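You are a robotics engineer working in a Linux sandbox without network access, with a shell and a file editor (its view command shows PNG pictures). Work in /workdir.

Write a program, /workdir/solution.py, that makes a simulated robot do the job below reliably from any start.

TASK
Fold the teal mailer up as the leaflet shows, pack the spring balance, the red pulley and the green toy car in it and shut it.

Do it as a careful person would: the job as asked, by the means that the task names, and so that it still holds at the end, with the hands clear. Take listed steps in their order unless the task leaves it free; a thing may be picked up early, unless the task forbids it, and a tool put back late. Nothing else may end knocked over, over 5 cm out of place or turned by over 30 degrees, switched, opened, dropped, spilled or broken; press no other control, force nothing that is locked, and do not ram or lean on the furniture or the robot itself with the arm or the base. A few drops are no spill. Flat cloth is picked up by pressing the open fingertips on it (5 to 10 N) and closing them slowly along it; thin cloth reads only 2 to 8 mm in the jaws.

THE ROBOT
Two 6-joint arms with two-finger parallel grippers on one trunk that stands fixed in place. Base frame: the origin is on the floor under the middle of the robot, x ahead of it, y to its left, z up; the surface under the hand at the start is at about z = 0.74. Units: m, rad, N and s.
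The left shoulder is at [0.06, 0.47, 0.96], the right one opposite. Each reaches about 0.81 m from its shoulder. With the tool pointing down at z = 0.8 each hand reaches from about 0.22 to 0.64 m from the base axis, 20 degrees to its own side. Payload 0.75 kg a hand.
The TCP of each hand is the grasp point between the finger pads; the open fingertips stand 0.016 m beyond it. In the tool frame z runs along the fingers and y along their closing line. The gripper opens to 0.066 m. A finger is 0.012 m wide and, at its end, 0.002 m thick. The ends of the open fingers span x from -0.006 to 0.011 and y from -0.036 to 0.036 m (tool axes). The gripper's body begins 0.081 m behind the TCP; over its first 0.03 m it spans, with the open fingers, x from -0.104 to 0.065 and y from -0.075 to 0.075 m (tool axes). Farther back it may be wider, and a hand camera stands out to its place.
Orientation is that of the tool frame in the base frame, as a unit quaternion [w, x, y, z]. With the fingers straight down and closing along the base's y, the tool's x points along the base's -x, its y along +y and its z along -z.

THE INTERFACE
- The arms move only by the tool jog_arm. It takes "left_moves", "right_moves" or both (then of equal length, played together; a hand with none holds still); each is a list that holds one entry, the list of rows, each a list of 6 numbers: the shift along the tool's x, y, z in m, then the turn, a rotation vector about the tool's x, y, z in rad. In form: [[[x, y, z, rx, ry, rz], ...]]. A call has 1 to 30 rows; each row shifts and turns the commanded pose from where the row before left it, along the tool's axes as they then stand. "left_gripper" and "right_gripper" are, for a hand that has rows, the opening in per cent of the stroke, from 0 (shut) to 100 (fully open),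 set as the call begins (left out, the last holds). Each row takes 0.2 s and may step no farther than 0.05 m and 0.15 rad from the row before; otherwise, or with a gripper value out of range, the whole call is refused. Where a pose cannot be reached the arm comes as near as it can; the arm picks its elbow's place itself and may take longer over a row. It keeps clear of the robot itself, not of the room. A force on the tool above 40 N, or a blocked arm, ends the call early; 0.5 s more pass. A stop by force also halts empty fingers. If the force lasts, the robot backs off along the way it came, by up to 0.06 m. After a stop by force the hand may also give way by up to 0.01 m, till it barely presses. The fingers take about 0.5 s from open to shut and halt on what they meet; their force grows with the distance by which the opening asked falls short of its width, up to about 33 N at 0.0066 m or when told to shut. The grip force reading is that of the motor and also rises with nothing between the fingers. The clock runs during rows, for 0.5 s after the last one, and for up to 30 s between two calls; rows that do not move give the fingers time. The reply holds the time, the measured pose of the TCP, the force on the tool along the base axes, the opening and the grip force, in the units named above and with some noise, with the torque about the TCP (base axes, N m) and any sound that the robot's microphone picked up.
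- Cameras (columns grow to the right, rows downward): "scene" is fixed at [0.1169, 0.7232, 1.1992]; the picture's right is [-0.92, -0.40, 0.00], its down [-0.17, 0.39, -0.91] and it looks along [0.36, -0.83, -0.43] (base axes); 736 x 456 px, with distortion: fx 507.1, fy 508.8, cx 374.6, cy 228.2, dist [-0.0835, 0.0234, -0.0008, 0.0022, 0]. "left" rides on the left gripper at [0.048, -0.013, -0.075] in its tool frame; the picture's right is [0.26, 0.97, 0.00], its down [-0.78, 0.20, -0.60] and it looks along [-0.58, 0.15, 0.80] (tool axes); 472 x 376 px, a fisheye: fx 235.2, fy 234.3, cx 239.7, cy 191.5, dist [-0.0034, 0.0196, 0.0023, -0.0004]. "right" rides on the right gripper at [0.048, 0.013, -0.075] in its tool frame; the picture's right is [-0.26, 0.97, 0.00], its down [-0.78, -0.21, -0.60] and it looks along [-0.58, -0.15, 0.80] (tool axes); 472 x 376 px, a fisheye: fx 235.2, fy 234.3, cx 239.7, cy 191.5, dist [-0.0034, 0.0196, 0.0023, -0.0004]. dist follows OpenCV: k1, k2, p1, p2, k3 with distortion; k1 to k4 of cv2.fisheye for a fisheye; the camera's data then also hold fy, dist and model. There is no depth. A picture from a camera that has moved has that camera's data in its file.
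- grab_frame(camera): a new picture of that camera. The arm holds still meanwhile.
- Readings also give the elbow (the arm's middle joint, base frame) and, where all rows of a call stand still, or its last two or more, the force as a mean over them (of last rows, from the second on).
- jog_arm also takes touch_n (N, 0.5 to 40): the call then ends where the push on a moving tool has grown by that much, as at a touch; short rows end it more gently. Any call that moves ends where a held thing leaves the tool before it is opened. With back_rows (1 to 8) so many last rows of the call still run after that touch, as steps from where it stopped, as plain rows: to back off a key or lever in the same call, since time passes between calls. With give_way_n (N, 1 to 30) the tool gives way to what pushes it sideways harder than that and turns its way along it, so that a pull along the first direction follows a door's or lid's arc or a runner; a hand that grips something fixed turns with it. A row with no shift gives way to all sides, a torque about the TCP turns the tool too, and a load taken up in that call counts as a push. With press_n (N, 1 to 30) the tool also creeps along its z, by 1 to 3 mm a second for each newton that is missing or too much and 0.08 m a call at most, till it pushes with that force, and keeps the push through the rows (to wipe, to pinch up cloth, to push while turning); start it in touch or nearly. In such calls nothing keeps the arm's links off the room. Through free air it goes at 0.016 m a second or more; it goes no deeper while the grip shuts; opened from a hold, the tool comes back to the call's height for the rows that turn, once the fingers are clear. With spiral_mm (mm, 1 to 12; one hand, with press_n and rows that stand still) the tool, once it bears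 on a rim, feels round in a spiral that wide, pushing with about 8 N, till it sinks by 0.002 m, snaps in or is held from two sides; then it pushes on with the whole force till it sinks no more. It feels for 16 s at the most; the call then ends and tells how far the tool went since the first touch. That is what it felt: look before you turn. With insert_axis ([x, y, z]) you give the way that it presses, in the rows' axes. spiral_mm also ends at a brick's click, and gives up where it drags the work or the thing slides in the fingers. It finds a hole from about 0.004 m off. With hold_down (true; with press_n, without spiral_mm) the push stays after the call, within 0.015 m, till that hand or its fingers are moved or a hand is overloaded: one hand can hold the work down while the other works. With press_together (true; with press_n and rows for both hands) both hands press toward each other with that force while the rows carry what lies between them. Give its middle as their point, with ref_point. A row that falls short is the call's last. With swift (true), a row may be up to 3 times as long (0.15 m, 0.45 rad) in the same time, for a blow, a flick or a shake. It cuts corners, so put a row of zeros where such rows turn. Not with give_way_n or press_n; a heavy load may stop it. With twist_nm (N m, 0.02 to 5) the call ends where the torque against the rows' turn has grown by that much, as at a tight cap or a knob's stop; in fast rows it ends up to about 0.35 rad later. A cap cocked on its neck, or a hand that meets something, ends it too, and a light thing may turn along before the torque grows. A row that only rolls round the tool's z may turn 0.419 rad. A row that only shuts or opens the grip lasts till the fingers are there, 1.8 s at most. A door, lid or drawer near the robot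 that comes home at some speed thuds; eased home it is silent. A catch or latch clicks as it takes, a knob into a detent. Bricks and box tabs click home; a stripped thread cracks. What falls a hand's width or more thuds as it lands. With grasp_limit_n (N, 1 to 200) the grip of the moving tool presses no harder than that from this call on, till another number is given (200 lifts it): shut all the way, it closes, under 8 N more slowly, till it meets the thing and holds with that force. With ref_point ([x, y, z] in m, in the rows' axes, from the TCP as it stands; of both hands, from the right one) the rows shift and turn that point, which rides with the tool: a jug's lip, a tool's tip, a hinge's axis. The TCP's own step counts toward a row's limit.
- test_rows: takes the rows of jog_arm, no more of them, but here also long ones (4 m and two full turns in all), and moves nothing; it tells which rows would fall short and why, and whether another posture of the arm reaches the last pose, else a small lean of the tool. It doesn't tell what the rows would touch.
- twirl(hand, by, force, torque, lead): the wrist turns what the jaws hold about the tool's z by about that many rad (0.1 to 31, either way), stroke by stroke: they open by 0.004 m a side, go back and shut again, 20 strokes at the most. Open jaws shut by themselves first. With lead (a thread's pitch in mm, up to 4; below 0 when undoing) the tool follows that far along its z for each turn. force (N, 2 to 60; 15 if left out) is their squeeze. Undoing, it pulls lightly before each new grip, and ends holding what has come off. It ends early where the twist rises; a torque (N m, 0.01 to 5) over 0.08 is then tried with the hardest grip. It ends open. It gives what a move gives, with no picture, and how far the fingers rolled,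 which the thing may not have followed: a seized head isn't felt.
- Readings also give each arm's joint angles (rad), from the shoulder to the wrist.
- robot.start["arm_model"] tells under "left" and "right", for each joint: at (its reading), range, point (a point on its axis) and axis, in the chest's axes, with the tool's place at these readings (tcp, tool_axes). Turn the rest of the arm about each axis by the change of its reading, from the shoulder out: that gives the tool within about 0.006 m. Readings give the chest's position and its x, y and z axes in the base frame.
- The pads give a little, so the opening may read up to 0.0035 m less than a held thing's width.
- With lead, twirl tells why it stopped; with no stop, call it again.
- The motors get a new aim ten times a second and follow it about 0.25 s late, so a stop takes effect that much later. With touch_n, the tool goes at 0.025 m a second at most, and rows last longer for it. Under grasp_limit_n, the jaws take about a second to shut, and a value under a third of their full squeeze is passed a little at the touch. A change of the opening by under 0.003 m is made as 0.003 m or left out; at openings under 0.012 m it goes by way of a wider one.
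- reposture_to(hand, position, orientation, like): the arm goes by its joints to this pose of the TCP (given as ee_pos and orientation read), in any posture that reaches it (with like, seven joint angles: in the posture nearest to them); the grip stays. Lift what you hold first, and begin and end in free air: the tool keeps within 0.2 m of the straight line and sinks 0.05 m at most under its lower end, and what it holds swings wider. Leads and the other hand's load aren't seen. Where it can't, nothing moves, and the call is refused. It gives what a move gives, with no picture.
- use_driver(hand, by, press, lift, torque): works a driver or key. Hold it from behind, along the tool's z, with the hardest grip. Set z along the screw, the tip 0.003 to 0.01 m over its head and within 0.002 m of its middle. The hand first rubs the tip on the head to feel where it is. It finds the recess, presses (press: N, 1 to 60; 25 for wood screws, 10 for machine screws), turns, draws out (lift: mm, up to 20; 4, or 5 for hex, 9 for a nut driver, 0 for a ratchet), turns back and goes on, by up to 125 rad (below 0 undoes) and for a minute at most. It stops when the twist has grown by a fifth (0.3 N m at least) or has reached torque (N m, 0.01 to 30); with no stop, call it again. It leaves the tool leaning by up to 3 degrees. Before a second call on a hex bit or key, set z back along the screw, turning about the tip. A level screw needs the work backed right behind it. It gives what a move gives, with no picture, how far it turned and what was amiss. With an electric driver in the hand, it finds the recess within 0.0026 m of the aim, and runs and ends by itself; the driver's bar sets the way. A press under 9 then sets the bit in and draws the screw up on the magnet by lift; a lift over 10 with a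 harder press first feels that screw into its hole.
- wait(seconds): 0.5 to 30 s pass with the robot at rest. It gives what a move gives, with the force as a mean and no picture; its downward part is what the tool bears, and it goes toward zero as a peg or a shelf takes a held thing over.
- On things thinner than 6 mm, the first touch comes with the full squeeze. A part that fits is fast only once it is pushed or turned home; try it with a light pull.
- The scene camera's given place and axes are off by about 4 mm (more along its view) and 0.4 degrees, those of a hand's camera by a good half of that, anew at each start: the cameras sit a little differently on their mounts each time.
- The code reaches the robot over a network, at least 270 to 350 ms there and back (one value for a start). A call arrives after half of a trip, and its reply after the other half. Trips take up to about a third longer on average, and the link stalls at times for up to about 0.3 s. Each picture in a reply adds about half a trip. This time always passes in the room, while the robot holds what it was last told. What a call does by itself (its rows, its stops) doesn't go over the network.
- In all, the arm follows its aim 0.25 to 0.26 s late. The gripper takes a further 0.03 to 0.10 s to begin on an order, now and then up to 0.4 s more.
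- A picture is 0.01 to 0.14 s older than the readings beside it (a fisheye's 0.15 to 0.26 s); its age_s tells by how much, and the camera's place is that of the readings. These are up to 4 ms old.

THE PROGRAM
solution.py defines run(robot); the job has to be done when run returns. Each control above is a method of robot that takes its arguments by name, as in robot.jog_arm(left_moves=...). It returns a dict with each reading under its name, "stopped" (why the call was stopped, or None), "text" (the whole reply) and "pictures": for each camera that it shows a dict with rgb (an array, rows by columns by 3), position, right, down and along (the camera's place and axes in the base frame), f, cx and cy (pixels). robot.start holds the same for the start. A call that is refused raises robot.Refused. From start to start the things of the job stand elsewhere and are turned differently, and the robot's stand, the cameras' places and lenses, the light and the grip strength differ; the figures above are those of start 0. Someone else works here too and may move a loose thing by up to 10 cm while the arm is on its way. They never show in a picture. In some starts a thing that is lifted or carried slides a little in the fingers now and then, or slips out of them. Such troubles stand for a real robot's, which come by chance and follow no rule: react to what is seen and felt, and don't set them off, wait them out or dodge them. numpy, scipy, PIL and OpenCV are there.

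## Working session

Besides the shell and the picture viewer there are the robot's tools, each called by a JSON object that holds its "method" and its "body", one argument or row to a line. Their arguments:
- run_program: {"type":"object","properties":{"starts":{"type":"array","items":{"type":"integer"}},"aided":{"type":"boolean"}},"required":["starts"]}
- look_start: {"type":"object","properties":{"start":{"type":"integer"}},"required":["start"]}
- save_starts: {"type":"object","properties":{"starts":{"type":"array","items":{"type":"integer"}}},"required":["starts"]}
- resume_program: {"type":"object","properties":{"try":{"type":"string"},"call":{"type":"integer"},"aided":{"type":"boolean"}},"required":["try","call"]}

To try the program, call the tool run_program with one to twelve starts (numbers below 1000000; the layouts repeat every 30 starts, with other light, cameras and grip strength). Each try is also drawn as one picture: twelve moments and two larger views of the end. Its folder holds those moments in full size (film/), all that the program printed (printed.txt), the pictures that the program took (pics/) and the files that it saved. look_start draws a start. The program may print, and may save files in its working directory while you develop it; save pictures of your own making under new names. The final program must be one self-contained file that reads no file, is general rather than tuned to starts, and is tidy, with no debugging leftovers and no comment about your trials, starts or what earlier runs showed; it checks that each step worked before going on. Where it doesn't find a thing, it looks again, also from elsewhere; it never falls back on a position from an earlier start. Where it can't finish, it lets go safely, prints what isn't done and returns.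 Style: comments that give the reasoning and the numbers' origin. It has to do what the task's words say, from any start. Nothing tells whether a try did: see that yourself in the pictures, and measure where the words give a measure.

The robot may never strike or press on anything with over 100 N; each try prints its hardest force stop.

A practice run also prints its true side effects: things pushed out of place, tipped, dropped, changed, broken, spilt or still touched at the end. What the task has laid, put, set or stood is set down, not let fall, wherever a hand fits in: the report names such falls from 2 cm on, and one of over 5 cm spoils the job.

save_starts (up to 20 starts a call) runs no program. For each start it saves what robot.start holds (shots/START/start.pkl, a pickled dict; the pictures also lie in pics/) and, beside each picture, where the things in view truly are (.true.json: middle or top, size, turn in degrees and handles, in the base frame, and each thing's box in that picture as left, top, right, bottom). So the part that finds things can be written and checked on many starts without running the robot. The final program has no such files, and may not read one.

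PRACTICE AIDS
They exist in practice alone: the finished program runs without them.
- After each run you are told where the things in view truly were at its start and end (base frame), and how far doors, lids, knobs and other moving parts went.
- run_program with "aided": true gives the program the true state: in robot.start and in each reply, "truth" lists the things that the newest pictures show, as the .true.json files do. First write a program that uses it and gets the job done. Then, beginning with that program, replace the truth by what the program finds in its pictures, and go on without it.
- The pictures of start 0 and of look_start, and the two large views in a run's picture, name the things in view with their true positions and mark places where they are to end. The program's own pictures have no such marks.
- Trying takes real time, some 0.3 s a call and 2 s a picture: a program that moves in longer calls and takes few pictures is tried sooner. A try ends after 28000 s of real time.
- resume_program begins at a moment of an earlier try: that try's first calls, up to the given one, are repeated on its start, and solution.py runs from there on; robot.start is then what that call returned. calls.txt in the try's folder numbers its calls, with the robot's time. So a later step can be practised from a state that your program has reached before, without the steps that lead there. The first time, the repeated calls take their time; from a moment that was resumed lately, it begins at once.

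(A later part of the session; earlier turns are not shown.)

```bash
cd /workdir
grep -n "== state fold_flaps" runs/069_start34/out.txt; n=$(grep "== state fold_flaps" runs/069_start34/out.txt | cut -d' ' -f1); awk -v n=$n '$1>=n' runs/069_start34/out.txt | cut -c1-150 | head -60; ls runs/069_start34/pics | grep png | tail -32 | tr '\n' ' '
```

```text
560:609 == state fold_flaps
609 OBS work<fold_flaps t1338 seen 0.98 moved -1 3 -0.2 lid:-31/-30 tuck:44/42
609 == state fold_flaps
609 BENCH [345.  70.   0.] board [ 486.1 -296.3  -41.5]
610 travel<to_lookout l at[ 12.5 260.5 228. ] e[-2.5  0.5 -2. ] F[ 5 -2 -1] g66.0/0 
611 travel<look_at r at[ 125.6 -365.7  205.4] e[-0.  -1.4  2.3] F[-7 -3 -2] g66.0/0 
612 GOOD green toy car locate<seek [  81. -315.   22.] rel  err [ 3. -1.] 0 0
613 travel<look_at r at[  82.4 -314.2  124.2] e[-1.5 -0.5 -0.1] F[2 1 2] g66.0/0 
614 GOOD green toy car locate<seek [  80. -313.   22.] rel  err [ 3. -3.] 1 0
615 travel<pick r at[  78.8 -313.6   98.4] e[-1.4 -0.2  0.4] F[ 5  4 -2] g50.2/0 
616 arrive<pick r at[  80.  -314.5   53.2] e[-0.2 -1.1  0.2] F[1 0 2] g50.2/0 
617 settle<arrive r at[  79.1 -315.    51.7] e[-1.1 -1.6 -1.3] F[-4 -2  1] g50.2/0 
618 settle<arrive r at[  81.6 -313.2   53.7] e[1.4 0.2 0.7] F[ 3  2 -3] g50.2/0 
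619 GOOD green toy car pick<pack [  79. -314.   22.] rel [-1.  0. -0.] err [ 4. -3.] 1 0
620 pick<pack r at[  79.6 -313.7   28.9] e[-0.4 -0.5  0.9] F[1 1 2] g50.2/0 
621 pick<pack r at[  80.4 -312.6   28.6] e[0.4 0.6 0.6] F[-4 -2  5] g28.7/29 
622 pick<pack r at[  78.8 -313.2   52.1] e[-1.2 -0.  -0.9] F[ 0  1 -3] g28.7/28 
623 pick<pack r at[  77.9 -313.4   97.6] e[-2.3 -0.  -0.4] F[ 0  0 -4] g28.7/29 
624    ! stopped in row 16 (right hand): the held thing left the tool; the commanded pose is now the measured one
624 travel<stow r at[  11.4 -228.1   90.8] e[0. 0. 0.] F[-1 -2  0] g0.0/21 
624 PRINT Setback (green toy car): it slipped out
625 recover<pack r at[  10.9 -228.4   91.2] e[-0.5 -0.3 -1.6] F[ 1  0 -3] g0.0/21 
626 recover<pack r at[  -2.5 -231.5  142.8] e[-1.1 -0.9 -3. ] F[ 0  0 -3] g0.0/21 
627 travel<to_lookout l at[ 14.6 139.9 228.9] e[-0.4 -0.1 -1.1] F[-3  3 -2] g66.0/0 
629 travel<to_lookout r at[  13.4 -139.9  226.6] e[-1.6  0.1 -3.4] F[-4 -4 -2] g0.0/21 
631 to_lookout<observe r at[  15.  -139.3  231.3] e[-0.   0.7  1.3] F[ 1  1 -3] g65.7/0 
634 OBS pack<pack_goods t1384 seen 0.98 moved 1 -0 -0.0
634 BENCH [345.  70.   0.] board [ 485.8 -294.   -41.5]
635 travel<to_lookout l at[ 13.6 259.9 228.9] e[-1.4 -0.1 -1.1] F[ 5 -1  0] g66.0/0 
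636 travel<look_at r at[  -4.3 -228.9  179.8] e[-0.7  1.4 -1.4] F[1 1 1] g65.7/0 
637 GOOD green toy car locate<seek None
638 travel<look_at r at[ 124.7 -362.1  203.1] e[-0.4 -0.2  0. ] F[-7 -2 -1] g65.7/0 
639 GOOD green toy car locate<seek None
640 travel<look_at r at[  55.4 -182.5  191.9] e[-1.9  0.4 -0.2] F[-6 -7 -1] g65.7/0 
641 GOOD green toy car locate<seek None
642 travel<look_at r at[-46.2 -15.9 174.2] e[-0.8  1.5 -0.6] F[-3 -8 -2] g65.7/0 
643 GOOD green toy car locate<seek None
645 travel<look_at r at[   6.2 -364.5  203.9] e[ 1.1 -0.6  0.8] F[5 3 1] g65.7/0 
646 GOOD green toy car locate<seek None
647 travel<look_at r at[ 127.6 -511.9  203.3] e[-0.  -0.1  0.2] F[-6 -1 -2] g65.7/0 
648 GOOD green toy car locate<seek None
649 travel<look_at r at[ 210.2 -372.5  197.1] e[0.1 0.7 0.3] F[-7 -3 -1] g65.7/0 
650 GOOD green toy car locate<seek None
651 GOOD green toy car locate<seek None
651 PRINT Beginning afresh: the green toy car is not to be seen
652 recover<carry_out r at[ 210.1 -372.2  198.9] e[-0.1  0.3 -0.2] F[-7 -3 -2] g65.7/0 
653 recover<carry_out r at[ 203.  -374.4  255. ] e[-2.1  0.1  1.2] F[ 0  1 -3] g65.7/0 
654 travel<to_lookout l at[ 16.6 141.1 229. ] e[ 1.6  1.1 -1. ] F[-4  3  0] g66.0/0 
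655 travel<to_lookout r at[  15.5 -140.6  231. ] e[ 0.5 -0.6  1. ] F[6 5 1] g65.7/0 
658 OBS carry_out<carry_out t1439 seen 0.99 moved -0 0 -0.0
658 BENCH [345.  70.   0.] board [ 486.6 -296.1  -41. ]
659 travel<to_lookout l at[ 13.6 260.6 228.3] e[-1.4  0.6 -1.7] F[ 5 -2 -1] g66.0/0 
660 travel<look_at r at[ 126.6 -364.5  203.2] e[ 0.  -0.7  0.1] F[-6 -4 -1] g65.7/0 
661 GOOD green toy car locate<seek None
662 travel<look_at r at[ 125.8 -363.6  203.5] e[-0.7  0.2  0.4] F[-5 -3 -2] g65.7/0 
663 GOOD green toy car locate<seek None
664 travel<look_at r at[  56.7 -184.5  192.7] e[-1.3 -0.6  0.6] F[-6 -6 -1] g65.7/0 
665 GOOD green toy car locate<seek None
666 travel<look_at r at[-45.3 -18.  173.9] e[ 0.1 -0.5 -0.9] F[-3 -7 -1] g65.7/0 
667 GOOD green toy car locate<seek [ -60. -165.   22.] rel  err [ 13. -22.] -4 167
667 GOOD green toy car locate<seek [ -55. -178.    0.] rel  err [  3. -13.] -4 167
678_scene.png 681_right.png 683_right.png 685_right.png 687_right.png 690_right.png 692_right.png 694_right.png 695_right.png 700_left.png 701_right.png 702_scene.png 705_right.png 707_right.png 709_right.png 711_right.png 713_right.png 715_right.png 717_right.png 719_right.png 720_right.png 725_left.png 726_right.png 727_scene.png 730_right.png 732_right.png 734_right.png 736_right.png 739_right.png 741_right.png 743_right.png 744_right.png 
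```

View /workdir/runs/069_start34/film.png

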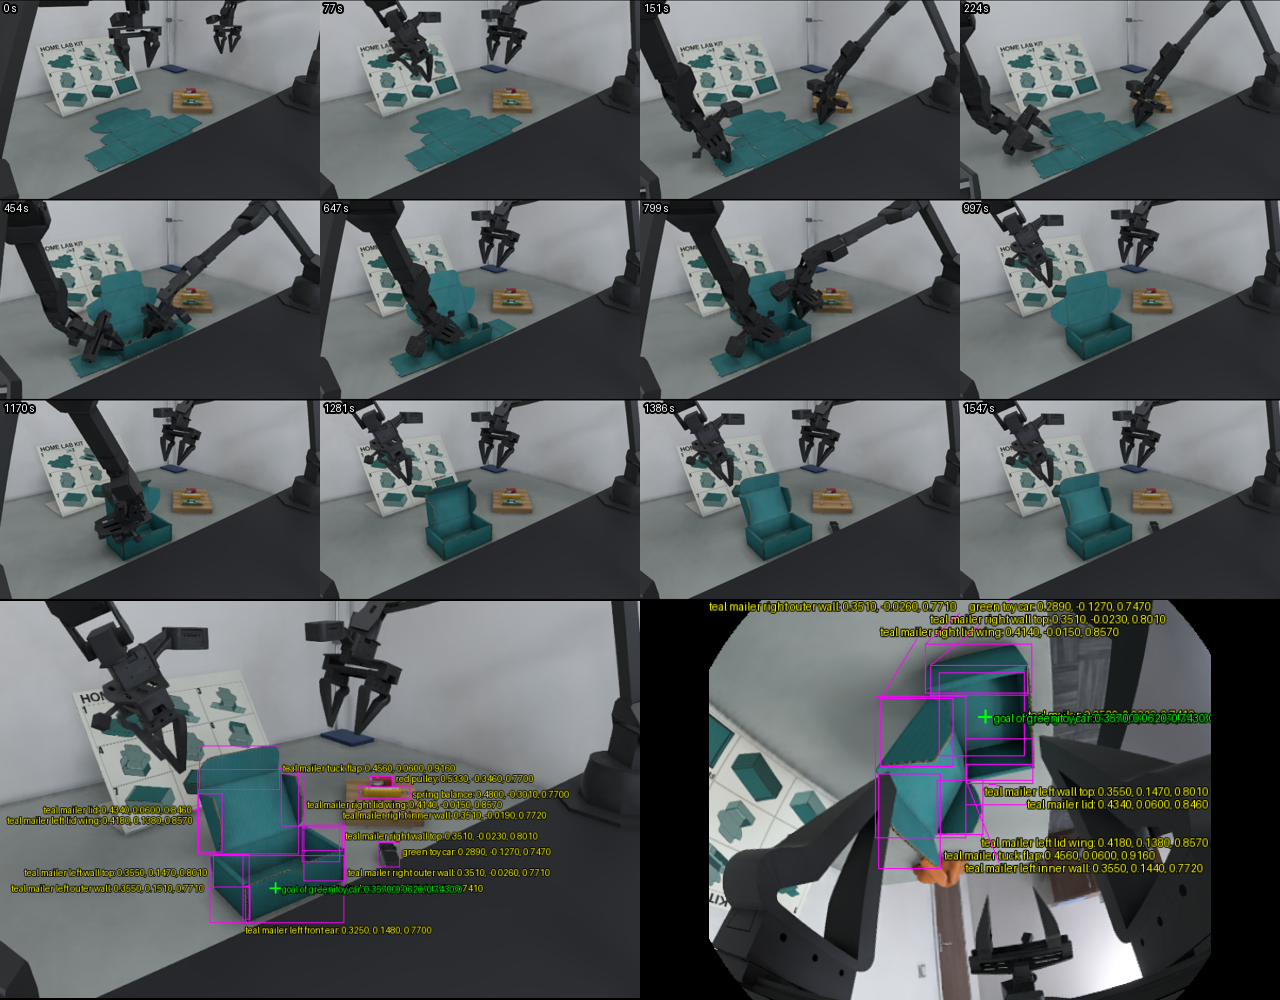

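```bash
cd /workdir && wc -l final/p*.py
```

```text
   553 final/p1.py
   520 final/p2.py
   828 final/p3.py
   672 final/p4.py
  2573 total
```

```bash
cd /workdir && cat final/p4.py
```

```text
# ==================================================================================================
# Looking, and getting over setbacks
# ==================================================================================================

LOOKOUT = tip_at(aim(90, 68), (15, 140, 230))       # from here a hand camera sees the whole mailer


def to_lookout(hand, u=0, v=0, z=0):
    """Brings the hand, open, to its lookout, or as near to that as the arm gets unstretched."""
    for out in range(v, v + 200, 10):
        T = moved(LOOKOUT, u, out, z)
        q = joints(hand.side, hand.world(T))
        if q is not None and q[2] > .45:
            break
    distance, opening = apart(hand.goal(), T)[0], hand.arm.opening
    if distance > .012:     # near the card, shut fingers stay shut on the way
        hand.travel(T, OPEN if distance < .03 or opening > OPEN / 2 else opening)
    if hand.arm.opening < OPEN:
        hand.go(gap=OPEN, still=1)


def look_at(hand, target, nearest):
    """Takes a picture of a point from above, from as near and as steeply as the card allows."""
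    for rise, distance in itertools.product((80, 68, 55), np.arange(nearest, .36, .04)):
        # The camera looks inward past the fingers; its clear view lies 15 degrees off the tool's z.
        R = aim(200, rise) @ Ry(15)
        T = pose(R, target - aim(200, rise)[:, 2] * distance - R @ (.048, 0, -.075))
        if off_card(hand.rig, hand.side, T, OPEN) > .03:
            hand.travel(hand.local(T), OPEN)
            break
    return hand.rig.look(hand.side)


def observe(rig, *outcomes, aside=0):
    """Measures the mailer's pose and creases anew. `outcomes` are the angles it may now have.

    The free hands look from `aside` mm beyond their lookouts.
    """
    outcomes = outcomes or ({},)
    hands = [Hand(rig, side) for side in SIDES if not rig.busy(side)]

    def fits(views, M):
        return [fit_mailer(views, M, rig.angles, outcome, rig.known) for outcome in outcomes]

    def best(views, candidates):
        fit = max(candidates, key=lambda candidate: merit(views, *candidate))
        return fit, (support(views, *fit) > .5).mean()

    # A true fit finds over 80 per cent of its edges. With less, the mailer may have been moved.
    for elsewhere in ((0, aside, 0), (-20, aside + 40, 40)):
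        for hand in hands:
            to_lookout(hand, *elsewhere)
        pictures = [rig.look(camera) for camera in [hand.side for hand in hands] + ['scene']]
        views = [View(picture, rig.camera_pose(picture)) for picture in pictures]
        fit, seen = best(views, fits(views, rig.mailer))
        if seen < .78:
            M = search_widely(views, rig.mailer, {**rig.angles, **outcomes[0]})
            fit, seen = best(views, [fit] + fits(views, M))
        if seen >= .78:
            break
    if seen < .5:
        raise Stuck('the mailer cannot be made out')
    rig.mailer, rig.angles = fit


def take_hold(hand, how):
    """Holds the mailer down. Holding can shift it a little, so it is measured afterwards."""
    rig = hand.rig
    if rig.hold and (rig.hold.side, rig.hold.how) == (hand.side, how):
        return
    if rig.hold:
        release(rig)
        observe(rig)
    before = rig.mailer
    rig.hold = Hold(hand.side, how, how(hand))
    observe(rig)
    if apart(before, rig.mailer)[0] > .015:
        raise Setback('the mailer has shifted')


def recover(rig):
    """After a setback: frees what is pinched, draws back along the fingers and lets the box go."""
    for side in SIDES:
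        hand, arm = Hand(rig, side), rig.arms[side]
        arm.push, arm.goal = np.zeros(3), arm.true()
        if (rig.hold and rig.hold.side == side) or hand.place()[2] > 200:
            continue
        pinching = arm.opening < OPEN / 2 and arm.gap > 1 and not rig.load
        try:
            hand.shift(z=2, gap=arm.gap + 25 if pinching else None, still=2, grasp_limit_n=200)
            hand.go(moved(backed(hand.goal(), 45), z=10), step=.012)
        except Setback as setback:
            print(f'The {side} hand could not draw back all the way: {setback}')
    release(rig)


def recentre(rig, strictly=False):
    """Brings the mailer back to where both arms can work on it, if it has wandered off."""
    for _ in range(3):
        distance, angle = apart(rig.mailer, rig.bench)
        flat = max(rig.angles['left outer'], rig.angles['right outer']) < 8
        straight = np.degrees(angle) < (5 if strictly else 8) or not (flat or rig.locked)
        if distance < (.012 if strictly else .025) and straight:
            return
        if rig.locked:
            hand = max((Hand(rig, side) for side in rig.locked),
                       key=lambda h: joints(h.side, h.world(WALL_GRIP)) is not None)
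            take_hold(hand, hold_wall)
            straighten(hand, rig.bench)
        elif flat:
            release(rig)
            turn_blank(rig, rig.bench, PRESS_SPOTS[:1])
        else:
            take_hold(Hand(rig, 'left'), hold_floor)
            drag(Hand(rig, 'left'), rig.bench)
        observe(rig)


def work(what, done, action, holder, *outcomes, enough=None, tries=3, last=False):
    """Repeats action(attempt) till done(angles), with the holder (hand, way to hold) in place.

    Once it has been tried, enough(angles) will do, if given. `last` says that this hold is not
    needed afterwards, so both hands can look at the result.
    """
    rig, upset = holder[0].rig, False
    for attempt in range(tries):
        if done(rig.angles):
            return
        if attempt:
            print(f'Once more: {what}')
        try:
            recentre(rig, upset)
            take_hold(*holder)
            action(attempt)
            if last:
                release(rig)
        except Setback as setback:
            print(f'Setback ({what}): {setback}')
            upset = True
            recover(rig)
        observe(rig, *outcomes)
        done = enough or done
    if not done(rig.angles):
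        raise Stuck(f'could not {what}')


# ==================================================================================================
# Getting ready
# ==================================================================================================

# Both arms reach all round a mailer at x = 0.345, clear of the robot's stand and of the leaflet.
# It lies as far to the left of y = 0.07 as the board requires and the right arm's reach allows.
BENCH_X, BENCH_Y_LEAST, BENCH_Y_MOST = .345, .07, .21
# Room that the right hand sweeps: from u, to u, out to v. The first number is how far in from the
# board's rim an obstacle must lie to count: at 0 the board itself, at 25 only the goods on it.
ROOM_FLAT = ((0, -65, 20, 253), (0, -65, 100, 233), (0, -120, 220, 150),
             (25, -65, 30, 275), (25, -95, 150, 262))
ROOM_RAISED = ((0, -70, 70, 122), (25, -70, 70, 145))
ROOM_BOX = ((0, -62, 62, 98),)
# Poses for the calibration: x and y from the blank's middle, z, lean of the fingers and roll. The
# far ones are safe with an uncalibrated arm; the near ones span the postures of the work.
FAR = ((.02, .06, .98, (0, .3), 0), (.04, .02, .9, (-.2, .45), -.6), (.02, 0, .86, (-.1, .7), .3))
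NEAR = ((.05, 0, .93, (-.3, .45), 0), (.07, .04, .85, (-.3, .15), -1.2),
        (.04, -.02, .84, (-.1, .8), -.2), (.08, 0, .86, (-.3, .7), 1.), (.11, 0, .86, (-.5, .5), 0))


def choose_bench(rig, room):
    corners = vec((1, 1), (1, -1), (-1, -1), (-1, 1))
    y = BENCH_Y_LEAST
    for inset, u_from, u_to, v in room:
        outline = np.c_[corners * (BOARD_SIZE / 2 - inset) / 1e3, np.zeros(4)]
        rim = apply(rig.board, np.linspace(outline, np.roll(outline, 1, 0), 60).reshape(-1, 3))
        u = (rim[:, 0] - BENCH_X) * 1e3
        y = np.max(rim[(u > u_from) & (u < u_to), 1] + v / 1e3, initial=y)
    # Far to the left, a slight turn brings the back ear nearer to the right shoulder.
    yaw = np.interp(y, (.16, BENCH_Y_MOST), (0, -3))
    rig.bench = pose(Rz(yaw), (BENCH_X, min(y, BENCH_Y_MOST), TABLE))


def parked(rig, side):
    s = LEFTWARD[side]
    return pose(tool_axes((0, -.3 * s, -1), (-1, 0, 0)),
                (.35, np.clip(rig.mailer[1, 3] + .27 * s, -.3, .42), .97))


def sweep_to(rig, side, T):
    rig.move({side: [T]}, step=.045, turn=.14, free=True)


def survey(rig, side, stations, middle):
    """Sights the blank from each station, drawn toward the shoulder where the arm is too short."""
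    s = LEFTWARD[side]
    for x, y, z, lean, roll in stations:
        T = pose(tool_axes((lean[0], -s * lean[1], -1), (-np.cos(roll), -s * np.sin(roll), 0)),
                 (middle[0] + x, middle[1] + y * s, z))
        for _ in range(40):
            q = joints(side, T)
            if q is not None and q[2] > .55 and q[1] < 1.1:
                break
            T[:2, 3] += unit((shoulder(side) - T[:3, 3])[:2]) * .01
        sweep_to(rig, side, T)
        add_sighting(rig, rig.look(side))
    sweep_to(rig, side, parked(rig, side))


def see_board(hand):
    """Looks over the right part of the table till the whole board is in view."""
    rig, least = hand.rig, np.inf
    for spot in ((.44, -.26), (.44, -.08), (.5, -.42), (.3, -.35)):
        target = vec(*spot, TABLE + BOARD_TOP)
        for _ in range(3):
            picture = look_at(hand, target, .32)
            found = find_board(picture, rig.camera_pose(picture))
            if found is None:
                break
            target = found[0][:3, 3]
            if found[1] < least:
                rig.board, least = found
            if least < 12:
                return
    if rig.board is None:
        raise Stuck('the board with the goods is not to be seen')


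def look_round(rig, left, right):
    """Finds blank and board, and calibrates the arms."""
    if not rig.places:
        for camera in ('left', 'scene', 'right'):
            add_sighting(rig, Picture(rig, rig.robot.start, camera))
    for side, arm in rig.arms.items():
        rig.anchor(side, forward(side, joints(side, parked(rig, side)) - arm.offsets))
        arm.goal = arm.true()
    for side, y in (('left', .1), ('right', -.15), ('left', .35)):
        if not rig.places:
            survey(rig, side, FAR[:1], (.36, y))
    if not rig.places:
        raise Stuck('the mailer is not to be seen')
    for side in SIDES:
        survey(rig, side, FAR, rig.mailer[:2, 3])
    see_board(right)
    choose_bench(rig, ROOM_FLAT)
    sweep_to(rig, 'right', parked(rig, 'right'))
    for side in SIDES:
        survey(rig, side, NEAR, rig.bench[:2, 3])
        if sum(s.picture.camera == side for s in rig.sightings) < 4:
            raise Setback(f'the {side} hand has seen too little of the blank')


def lay_out(rig, left, right):
    """Brings the blank to the bench. It is sighted anew before each push and after it."""
    for _ in range(5):
        for hand in (left, right):
            to_lookout(hand)
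        rig.places.append(rig.mailer)
        seen = [add_sighting(rig, rig.look(camera)) for camera in (*SIDES, 'scene')]
        if not any(seen):
            survey(rig, 'left', FAR, rig.mailer[:2, 3])
            continue
        distance, angle = apart(rig.mailer, rig.bench)
        if distance < .008 and np.degrees(angle) < 3.5:
            return
        turn_blank(rig, rig.bench, PRESS_SPOTS)
    raise Setback('the blank does not come to its place')


# ==================================================================================================
# Folding
# ==================================================================================================

def fold_walls(rig, left, right):
    holder = (right, hold_flap)
    for end, wall in WALL.items():
        ear = f'left {wall} ear'

        def lift_and_raise(attempt):
            if attempt and rig.angles[wall] < 12:       # the finger did not get under the ear
                rig.angles[ear] = 0.
            work(f'lift the {ear}', lambda a: a[wall] >= 12 or a[ear] > 8,
                 lambda i: lift_edge(left, 78 * end, 85, 49, 36, 8 + i, (0, -150)),
                 holder, {ear: 16}, tries=5)
            take_hold(*holder)
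            raise_wall(left, end)

        work(f'raise the {wall} wall', lambda a: a[wall] > 72, lift_and_raise,
             holder, {wall: 84, ear: -6}, tries=4, last=end < 0)


def fold_ears(rig, left, right):
    for hand, end in ((left, -1), (left, 1), (right, 1), (right, -1)):
        ear, other = hand.own(WALL[end] + ' ear'), right if hand is left else left
        work(f'fold the {ear} in', lambda a: a[ear] > 76, lambda i: fold_ear(hand, end),
             (other, hold_floor), {ear: 87, WALL[end]: 77}, last=hand is left and end > 0)


def fold_side(rig, hand, other):
    if hand.side in rig.locked:
        return
    outer, top, inner = strips = [hand.own(strip) for strip in STRIPS]
    holder = (other, hold_floor)

    def square():       # one push takes the walls from 76 to 82 degrees, and more add little
        work('square the walls', lambda a: min(a['front'], a['back']) > 80.5,
             lambda i: square_walls(hand), holder, {'front': 83, 'back': 83},
             enough=lambda a: min(a['front'], a['back']) > 77)

    def lift(attempt):
        lift_edge(hand, -20, 151, 61, 38, 8 + attempt, (0, 0), seconds=3)

    def lifted(angles):     # a fingertip needs 8 mm under the flap's edge
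        return on_card(frames(angles)[inner], 0, 212 * hand.mirror[1], 0)[2] > 8

    def lift_and_raise(attempt):
        if attempt and rig.angles[outer] < 8:
            rig.angles.update(dict.fromkeys(strips, 0.))
        for name in strips:
            rig.known.pop(name, None)
        work(f'lift the {hand.side} flap', lifted, lift, holder, {inner: 13}, tries=5)
        take_hold(*holder)
        raise_side(hand)

    def roll(attempt):
        square()
        take_hold(*holder)
        if rig.angles[outer] < 82:
            roll_side(hand)
        press_ridge(hand, (10, 16, 22) if rig.clicks or not attempt else (16, 22, 27))

    square()
    work(f'raise the {hand.side} wall', lambda a: a[outer] > 28 and a[top] + a[inner] > 38,
         lift_and_raise, holder, {outer: 42, top: 44, inner: 13}, tries=4)
    choose_bench(rig, ROOM_RAISED)      # with the right flap up, less room is needed
    square_parts = dict.fromkeys(strips + [hand.own('front ear'), hand.own('back ear')], 90.)
    work(f'roll the {hand.side} wall', lambda a: a[outer] > 82 and rig.clicks, roll,
         holder, {**square_parts, 'front': 88, 'back': 88}, {outer: 52, top: 48, inner: 60},
         tries=4, last=True)
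    rig.locked.append(hand.side)
    rig.known.update(square_parts)
    if len(rig.locked) == 2:
        rig.known.update(front=90., back=90.)
    rig.angles.update(rig.known)


def fold_right_wall(rig, left, right):
    fold_side(rig, right, left)


def fold_left_wall(rig, left, right):
    fold_side(rig, left, right)


def fold_flaps(rig, left, right):
    work('fold the tuck', lambda a: a['tuck'] > 40, lambda i: fold_tuck(left),
         (right, hold_wall), {'tuck': POISED['tuck']})
    for hand, other in ((left, right), (right, left)):
        wing = hand.own('wing')
        work(f'fold the {wing}', lambda a: a[wing] > 32, lambda i: fold_wing(hand),
             (other, hold_wall), {wing: 44})
        work(f'crease the {wing}', lambda a: a[wing] > 83, lambda i: crease_wing(hand),
             (other, hold_wall), {wing: 92}, last=True)
    work('lean the lid back', lambda a: a['lid'] < -18, lambda i: lean_lid(left),
         (right, hold_ridge), {'lid': -28, 'tuck': 42}, last=True)


def shut_lid(rig, left, right):
    holder = (right, hold_ridge)

    def poised(angles):
        return 6 < angles['lid'] < 22 and 44 < angles['tuck'] < 68

    def poise(attempt):
        if rig.angles['lid'] < -10:
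            swing_lid(left)
        else:
            fold_tuck(left, POISED['lid'])

    def shut(attempt):
        if rig.angles['lid'] < 72:
            work('stand the lid up', poised, poise, holder, POISED, tries=4)
            take_hold(*holder)
            tuck_in(left)
        else:       # the tuck is in, but the lid has crept up
            left.work_with(MIDDLE)
            left.travel(moved(lid_press(72, 10), z=50), 56)
            left.arrive(lid_press(72, 10))
        release(rig)        # the wings come down beside the holding hand
        to_lookout(right)
        press_lid(left)

    # With the tuck outside the front wall, the lid springs back to about 54 degrees.
    work('shut the lid', lambda a: a['lid'] > 85, shut, holder,
         {'lid': 90, 'tuck': 90}, {'lid': 54, 'tuck': 44}, tries=4)


# ==================================================================================================
# Packing
# ==================================================================================================

ASIDE = 120     # mm beyond its lookout, the left hand leaves the box to the right one


@dataclass
class Load:
    good: Good
    grip: np.ndarray        # the tool's pose in the frame of the good's berth
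    way: list               # its poses in the base frame, down to where the good was picked up


def in_box(rig, place):
    return (abs(apply(inv(rig.mailer), place[:3, 3])[:2]) < (.054, .0815)).all()


def stowed(rig, good, place):
    """In the box, and clear of the way that the tuck takes down the front wall."""
    corners = vec((1, 1, 0), (1, -1, 0), (-1, -1, 0), (-1, 1, 0)) * (good.length, good.body[1], 0)
    return in_box(rig, place) and apply(inv(rig.mailer) @ place, corners / 2e3)[:, 0].min() > -.044


def locate(rig, picture, good):
    """Finds a good in a picture: on the board, or lower down on the table or the box's floor."""
    C = rig.camera_pose(picture)
    board = find_board(picture, C)
    if board and board[1] < 8:
        rig.board = board[0]
    place = find_good(picture, C, good, moved(BOARD_PLANE, v=100), .4)
    if place is None or (abs(apply(inv(rig.board), place[:3, 3])[:2]) < BOARD_SIZE / 2e3).all():
        return place
    floor = TABLE + CARD / 1e3 * in_box(rig, place)
    return find_good(picture, C, good, pose(p=(*place[:2, 3], floor)), .1)


def seek(hand, good, first):
    """Looks for a good where it should be, then all round, and measures it from close by."""
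    rig = hand.rig
    box, board = rig.mailer[:3, 3], rig.board[:3, 3]
    for target in (first, board, (box + board) / 2, box, board + (-.12, 0, 0), board + (0, -.15, 0),
                   board + (.12, 0, 0), box + (-.08, .15, 0)):
        place = locate(rig, look_at(hand, target, .28), good)
        if place is not None:
            place = locate(rig, look_at(hand, place[:3, 3], .2), good)
        if place is not None:
            return place
    raise Stuck(f'the {good.name} is not to be seen')


def berth(rig, good):
    """The good's pose as it is set down: tilted with the hand, its low edge 2 mm over the floor."""
    u, v, tilt = good.berth
    z = CARD + 2 + good.body[1] / 2 * cos_sin(tilt)[1]
    return rig.mailer @ pose(Ry(-tilt) @ Rz(-90), vec(u, v, z) / 1e3)


def choose_grasp(hand, good, place, gap):
    """The tool's pose relative to the good as it lies and to its berth.

    The best grasp is clear of the card, upright, and turns the wrist least.
    """
    rig, options = hand.rig, []
    for turn, flip, roll in itertools.product((180,) if good is PULLEY else (0, 180),
                                              (0, 180), (0, 20, -20)):
        grip = tip_at(Ry(good.lean) @ Rx(180) @ Rz(flip), (good.grip, 0, 6))
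        grasp = pose(Rz(turn) @ Rx(roll)) @ grip
        postures = [joints(hand.side, T) for T in (place @ grasp, berth(rig, good) @ grip)]
        room = min(off_card(rig, hand.side, backed(place @ grasp, d), gap) for d in (0, 30, 60))
        if room > .002 and postures[1] is not None:
            score = min(room, .008) * 1e3 - abs(roll) / 8 - max(abs(q[5]) for q in postures)
            options.append((score, grasp, grip))
    if not options:
        raise Setback('there is no room to grip it')
    return max(options, key=lambda option: option[0])[1:]


def above(T, mm):
    return moved(T, z=mm)


def along_lid(T, mm):
    """Higher by the hand's own tilt away from the lid, but not sideways."""
    return moved(T, *-mm * unit(T[:3, 2] * (1, 0, 1)))


def into_box(T):
    """The way in from the hand's side, over the side wall and in front of the lid's wing."""
    top = along_lid(T, 80)
    return [moved(top, -12, 200 - apply(top, MIDDLE)[1] * 1e3), moved(top, -12), top]


def holding(hand):
    if hand.arm.gap < 8:        # the narrowest of the goods reads 19 mm
        hand.rig.load = None
    return bool(hand.rig.load)


def pick(hand, good, place, confirmed):
    """Grips a good across its width. `confirmed`: it has been seen twice at this very place."""
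    rig, boxed = hand.rig, in_box(hand.rig, place)
    gap, lift = good.body[1] + (10 if boxed else 20), along_lid if boxed else above
    grasp, grip = choose_grasp(hand, good, place, gap)
    T = hand.local(place @ grasp)
    way = into_box(T) if boxed else [above(T, 70)]
    hand.work_with(MIDDLE)
    hand.travel(way[0], gap)
    hand.arrive(way + [lift(T, 25)])
    # It may have been moved while the arm was on its way. A last look also centres the jaws.
    picture = rig.look(hand.side)
    seen = find_good(picture, rig.camera_pose(picture), good, place, .09)
    along, across, yaw = (1, 1, 0) if seen is None else to_planar(inv(place) @ seen)
    yaw = (yaw + np.pi / 2) % np.pi - np.pi / 2
    if abs(along) < .012 and abs(across) < .007 and abs(yaw) < .17:
        T = hand.local(place @ planar(0, across, yaw / 2) @ grasp)
    elif not confirmed:
        hand.go(way[::-1], free=True)
        raise Setback('it lies elsewhere now')
    hand.go(T, step=.008, free=True)
    hand.go(gap=0, still=4)
    rig.load = Load(good, grip, [hand.world(step) for step in way + [T]])
    if not holding(hand):
        hand.go(gap=gap, still=2)
        hand.go(way[::-1])
        raise Setback('the jaws came up empty')
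    hand.go(lift(T, 25), step=.01)
    hand.go(way[::-1])


def set_down(hand, way, T):
    """Lowers the load from the way's end till it is felt to rest, or to T; lets go and leaves."""
    def over(mm):
        return moved(T, *mm * unit(way[-1][:3, 3] - T[:3, 3]))

    hand.go(over(14), step=.012, free=True)
    limit = max(hand.upward_force() + 6, 9)
    for height in (9, 6, 3, 0):
        hand.go(over(height))
        if hand.upward_force() > limit:
            break
    hand.rig.load = None
    hand.go(gap=hand.arm.gap + 10, still=3)
    hand.go(way[-1], step=.012)
    hand.go(way[::-1], free=True)


def put_back(hand):
    """Returns what the hand carries to where it was picked up."""
    if holding(hand):
        *way, T = map(hand.local, hand.rig.load.way)
        hand.travel(way[0])
        hand.go(way, free=True)
        set_down(hand, way, T)


def stow(hand):
    rig, good, grip = hand.rig, hand.rig.load.good, hand.rig.load.grip
    T, box = hand.local(berth(rig, good) @ grip), rig.mailer
    way = into_box(T)
    hand.travel(way[0])
    observe(rig, aside=ASIDE)
    if apart(box, rig.mailer)[0] > .008:
        raise Setback('the box has been moved')
    rig.mailer = box        # as measured from close by
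    hand.go(way[1:], free=True)
    hand.arrive(along_lid(T, 30), step=.012)
    picture, held = rig.look(hand.side), hand.arm.true() @ inv(grip)
    seen = find_good(picture, rig.camera_pose(picture), good, held, .09, share=.95)
    if not holding(hand):
        raise Setback('it slipped out')
    # If it has slid along the jaws, the hand makes up for that. The look is good to about 7 mm.
    slid = 0 if seen is None else (inv(held) @ seen)[0, 3]
    if .009 < abs(slid) < .03:
        T = hand.local(berth(rig, good) @ planar(-slid, 0, 0) @ grip)
    set_down(hand, into_box(T), T)


def bring_box(rig):
    """The right shoulder meets its stop at the berths once the box lies beyond y = 0.11."""
    choose_bench(rig, ROOM_BOX)
    recentre(rig, strictly=rig.mailer[1, 3] > .09)
    to_lookout(Hand(rig, 'left'), v=ASIDE)


def pack(hand, good, where):
    """Puts one good in the box, from wherever it lies or falls, till it is seen lying there."""
    rig, place = hand.rig, None
    for attempt in range(9):
        try:
            before, place = place, seek(hand, good, where)
            where = place[:3, 3]
            if stowed(rig, good, place) or (attempt > 4 and in_box(rig, place)):
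                return
            pick(hand, good, place, before is not None and apart(before, place)[0] < .005)
            stow(hand)
            where = berth(rig, good)[:3, 3]
        except Setback as setback:
            print(f'Setback ({good.name}): {setback}')
            if rig.load and not holding(hand):
                where = vec(*hand.arm.true()[:2, 3], TABLE)
            recover(rig)
            put_back(hand)
            observe(rig)
            bring_box(rig)
    raise Stuck(f'could not pack the {good.name}')


def pack_goods(rig, left, right):
    put_back(right)
    bring_box(rig)
    for good in GOODS:
        pack(right, good, rig.board[:3, 3])
    for _ in range(3):      # one may have pushed another aside
        picture = look_at(right, rig.mailer[:3, 3], .24)
        places = [locate(rig, picture, good) for good in GOODS]
        astray = [good for good, place in zip(GOODS, places)
                  if place is None or not stowed(rig, good, place)]
        if not astray:
            break
        for good in astray:
            pack(right, good, rig.mailer[:3, 3])
    observe(rig)


# ==================================================================================================
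# The job
# ==================================================================================================

STAGES = [('find the mailer and the goods', look_round),
          ('lay the blank straight', lay_out),
          ('fold up the front and back wall', fold_walls),
          ('fold the ears in', fold_ears),
          ('roll the right wall', fold_right_wall),
          ('roll the left wall', fold_left_wall),
          ('fold the tuck and the wings', fold_flaps),
          ('pack the goods', pack_goods),
          ('shut the lid', shut_lid)]


def carry_out(rig, stage):
    """Runs a stage. Each skips what is done already, so it can begin afresh when it has failed."""
    for attempt in range(3):
        try:
            if attempt:
                recover(rig)
                if stage not in (look_round, lay_out):
                    observe(rig)
            return stage(rig, Hand(rig, 'left'), Hand(rig, 'right'))
        except (Setback, Stuck) as trouble:
            if attempt == 2:
                raise
            print(f'Beginning afresh: {trouble}')


def let_go(rig):
    """Puts back what is carried and takes both hands away, as far as each of these works."""
    def withdraw(side):
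        if not rig.busy(side):      # never open the jaws on a load in the air
            to_lookout(Hand(rig, side))

    for step in (lambda: recover(rig), lambda: put_back(Hand(rig, 'right')),
                 lambda: withdraw('left'), lambda: withdraw('right')):
        try:
            step()
        except Setback as setback:
            print(f'Setback while letting go: {setback}')


def run(robot):
    rig = Rig(robot)
    for i, (_, stage) in enumerate(STAGES):
        try:
            carry_out(rig, stage)
        except Exception as trouble:        # whatever went wrong, the hands have to come clear
            print(f'Stopped: {trouble}. Not done: ' + '; '.join(name for name, _ in STAGES[i:]))
            let_go(rig)
            return
    print(f'The goods are packed and the lid is seen shut, at {rig.angles["lid"]:.0f} degrees.')
```

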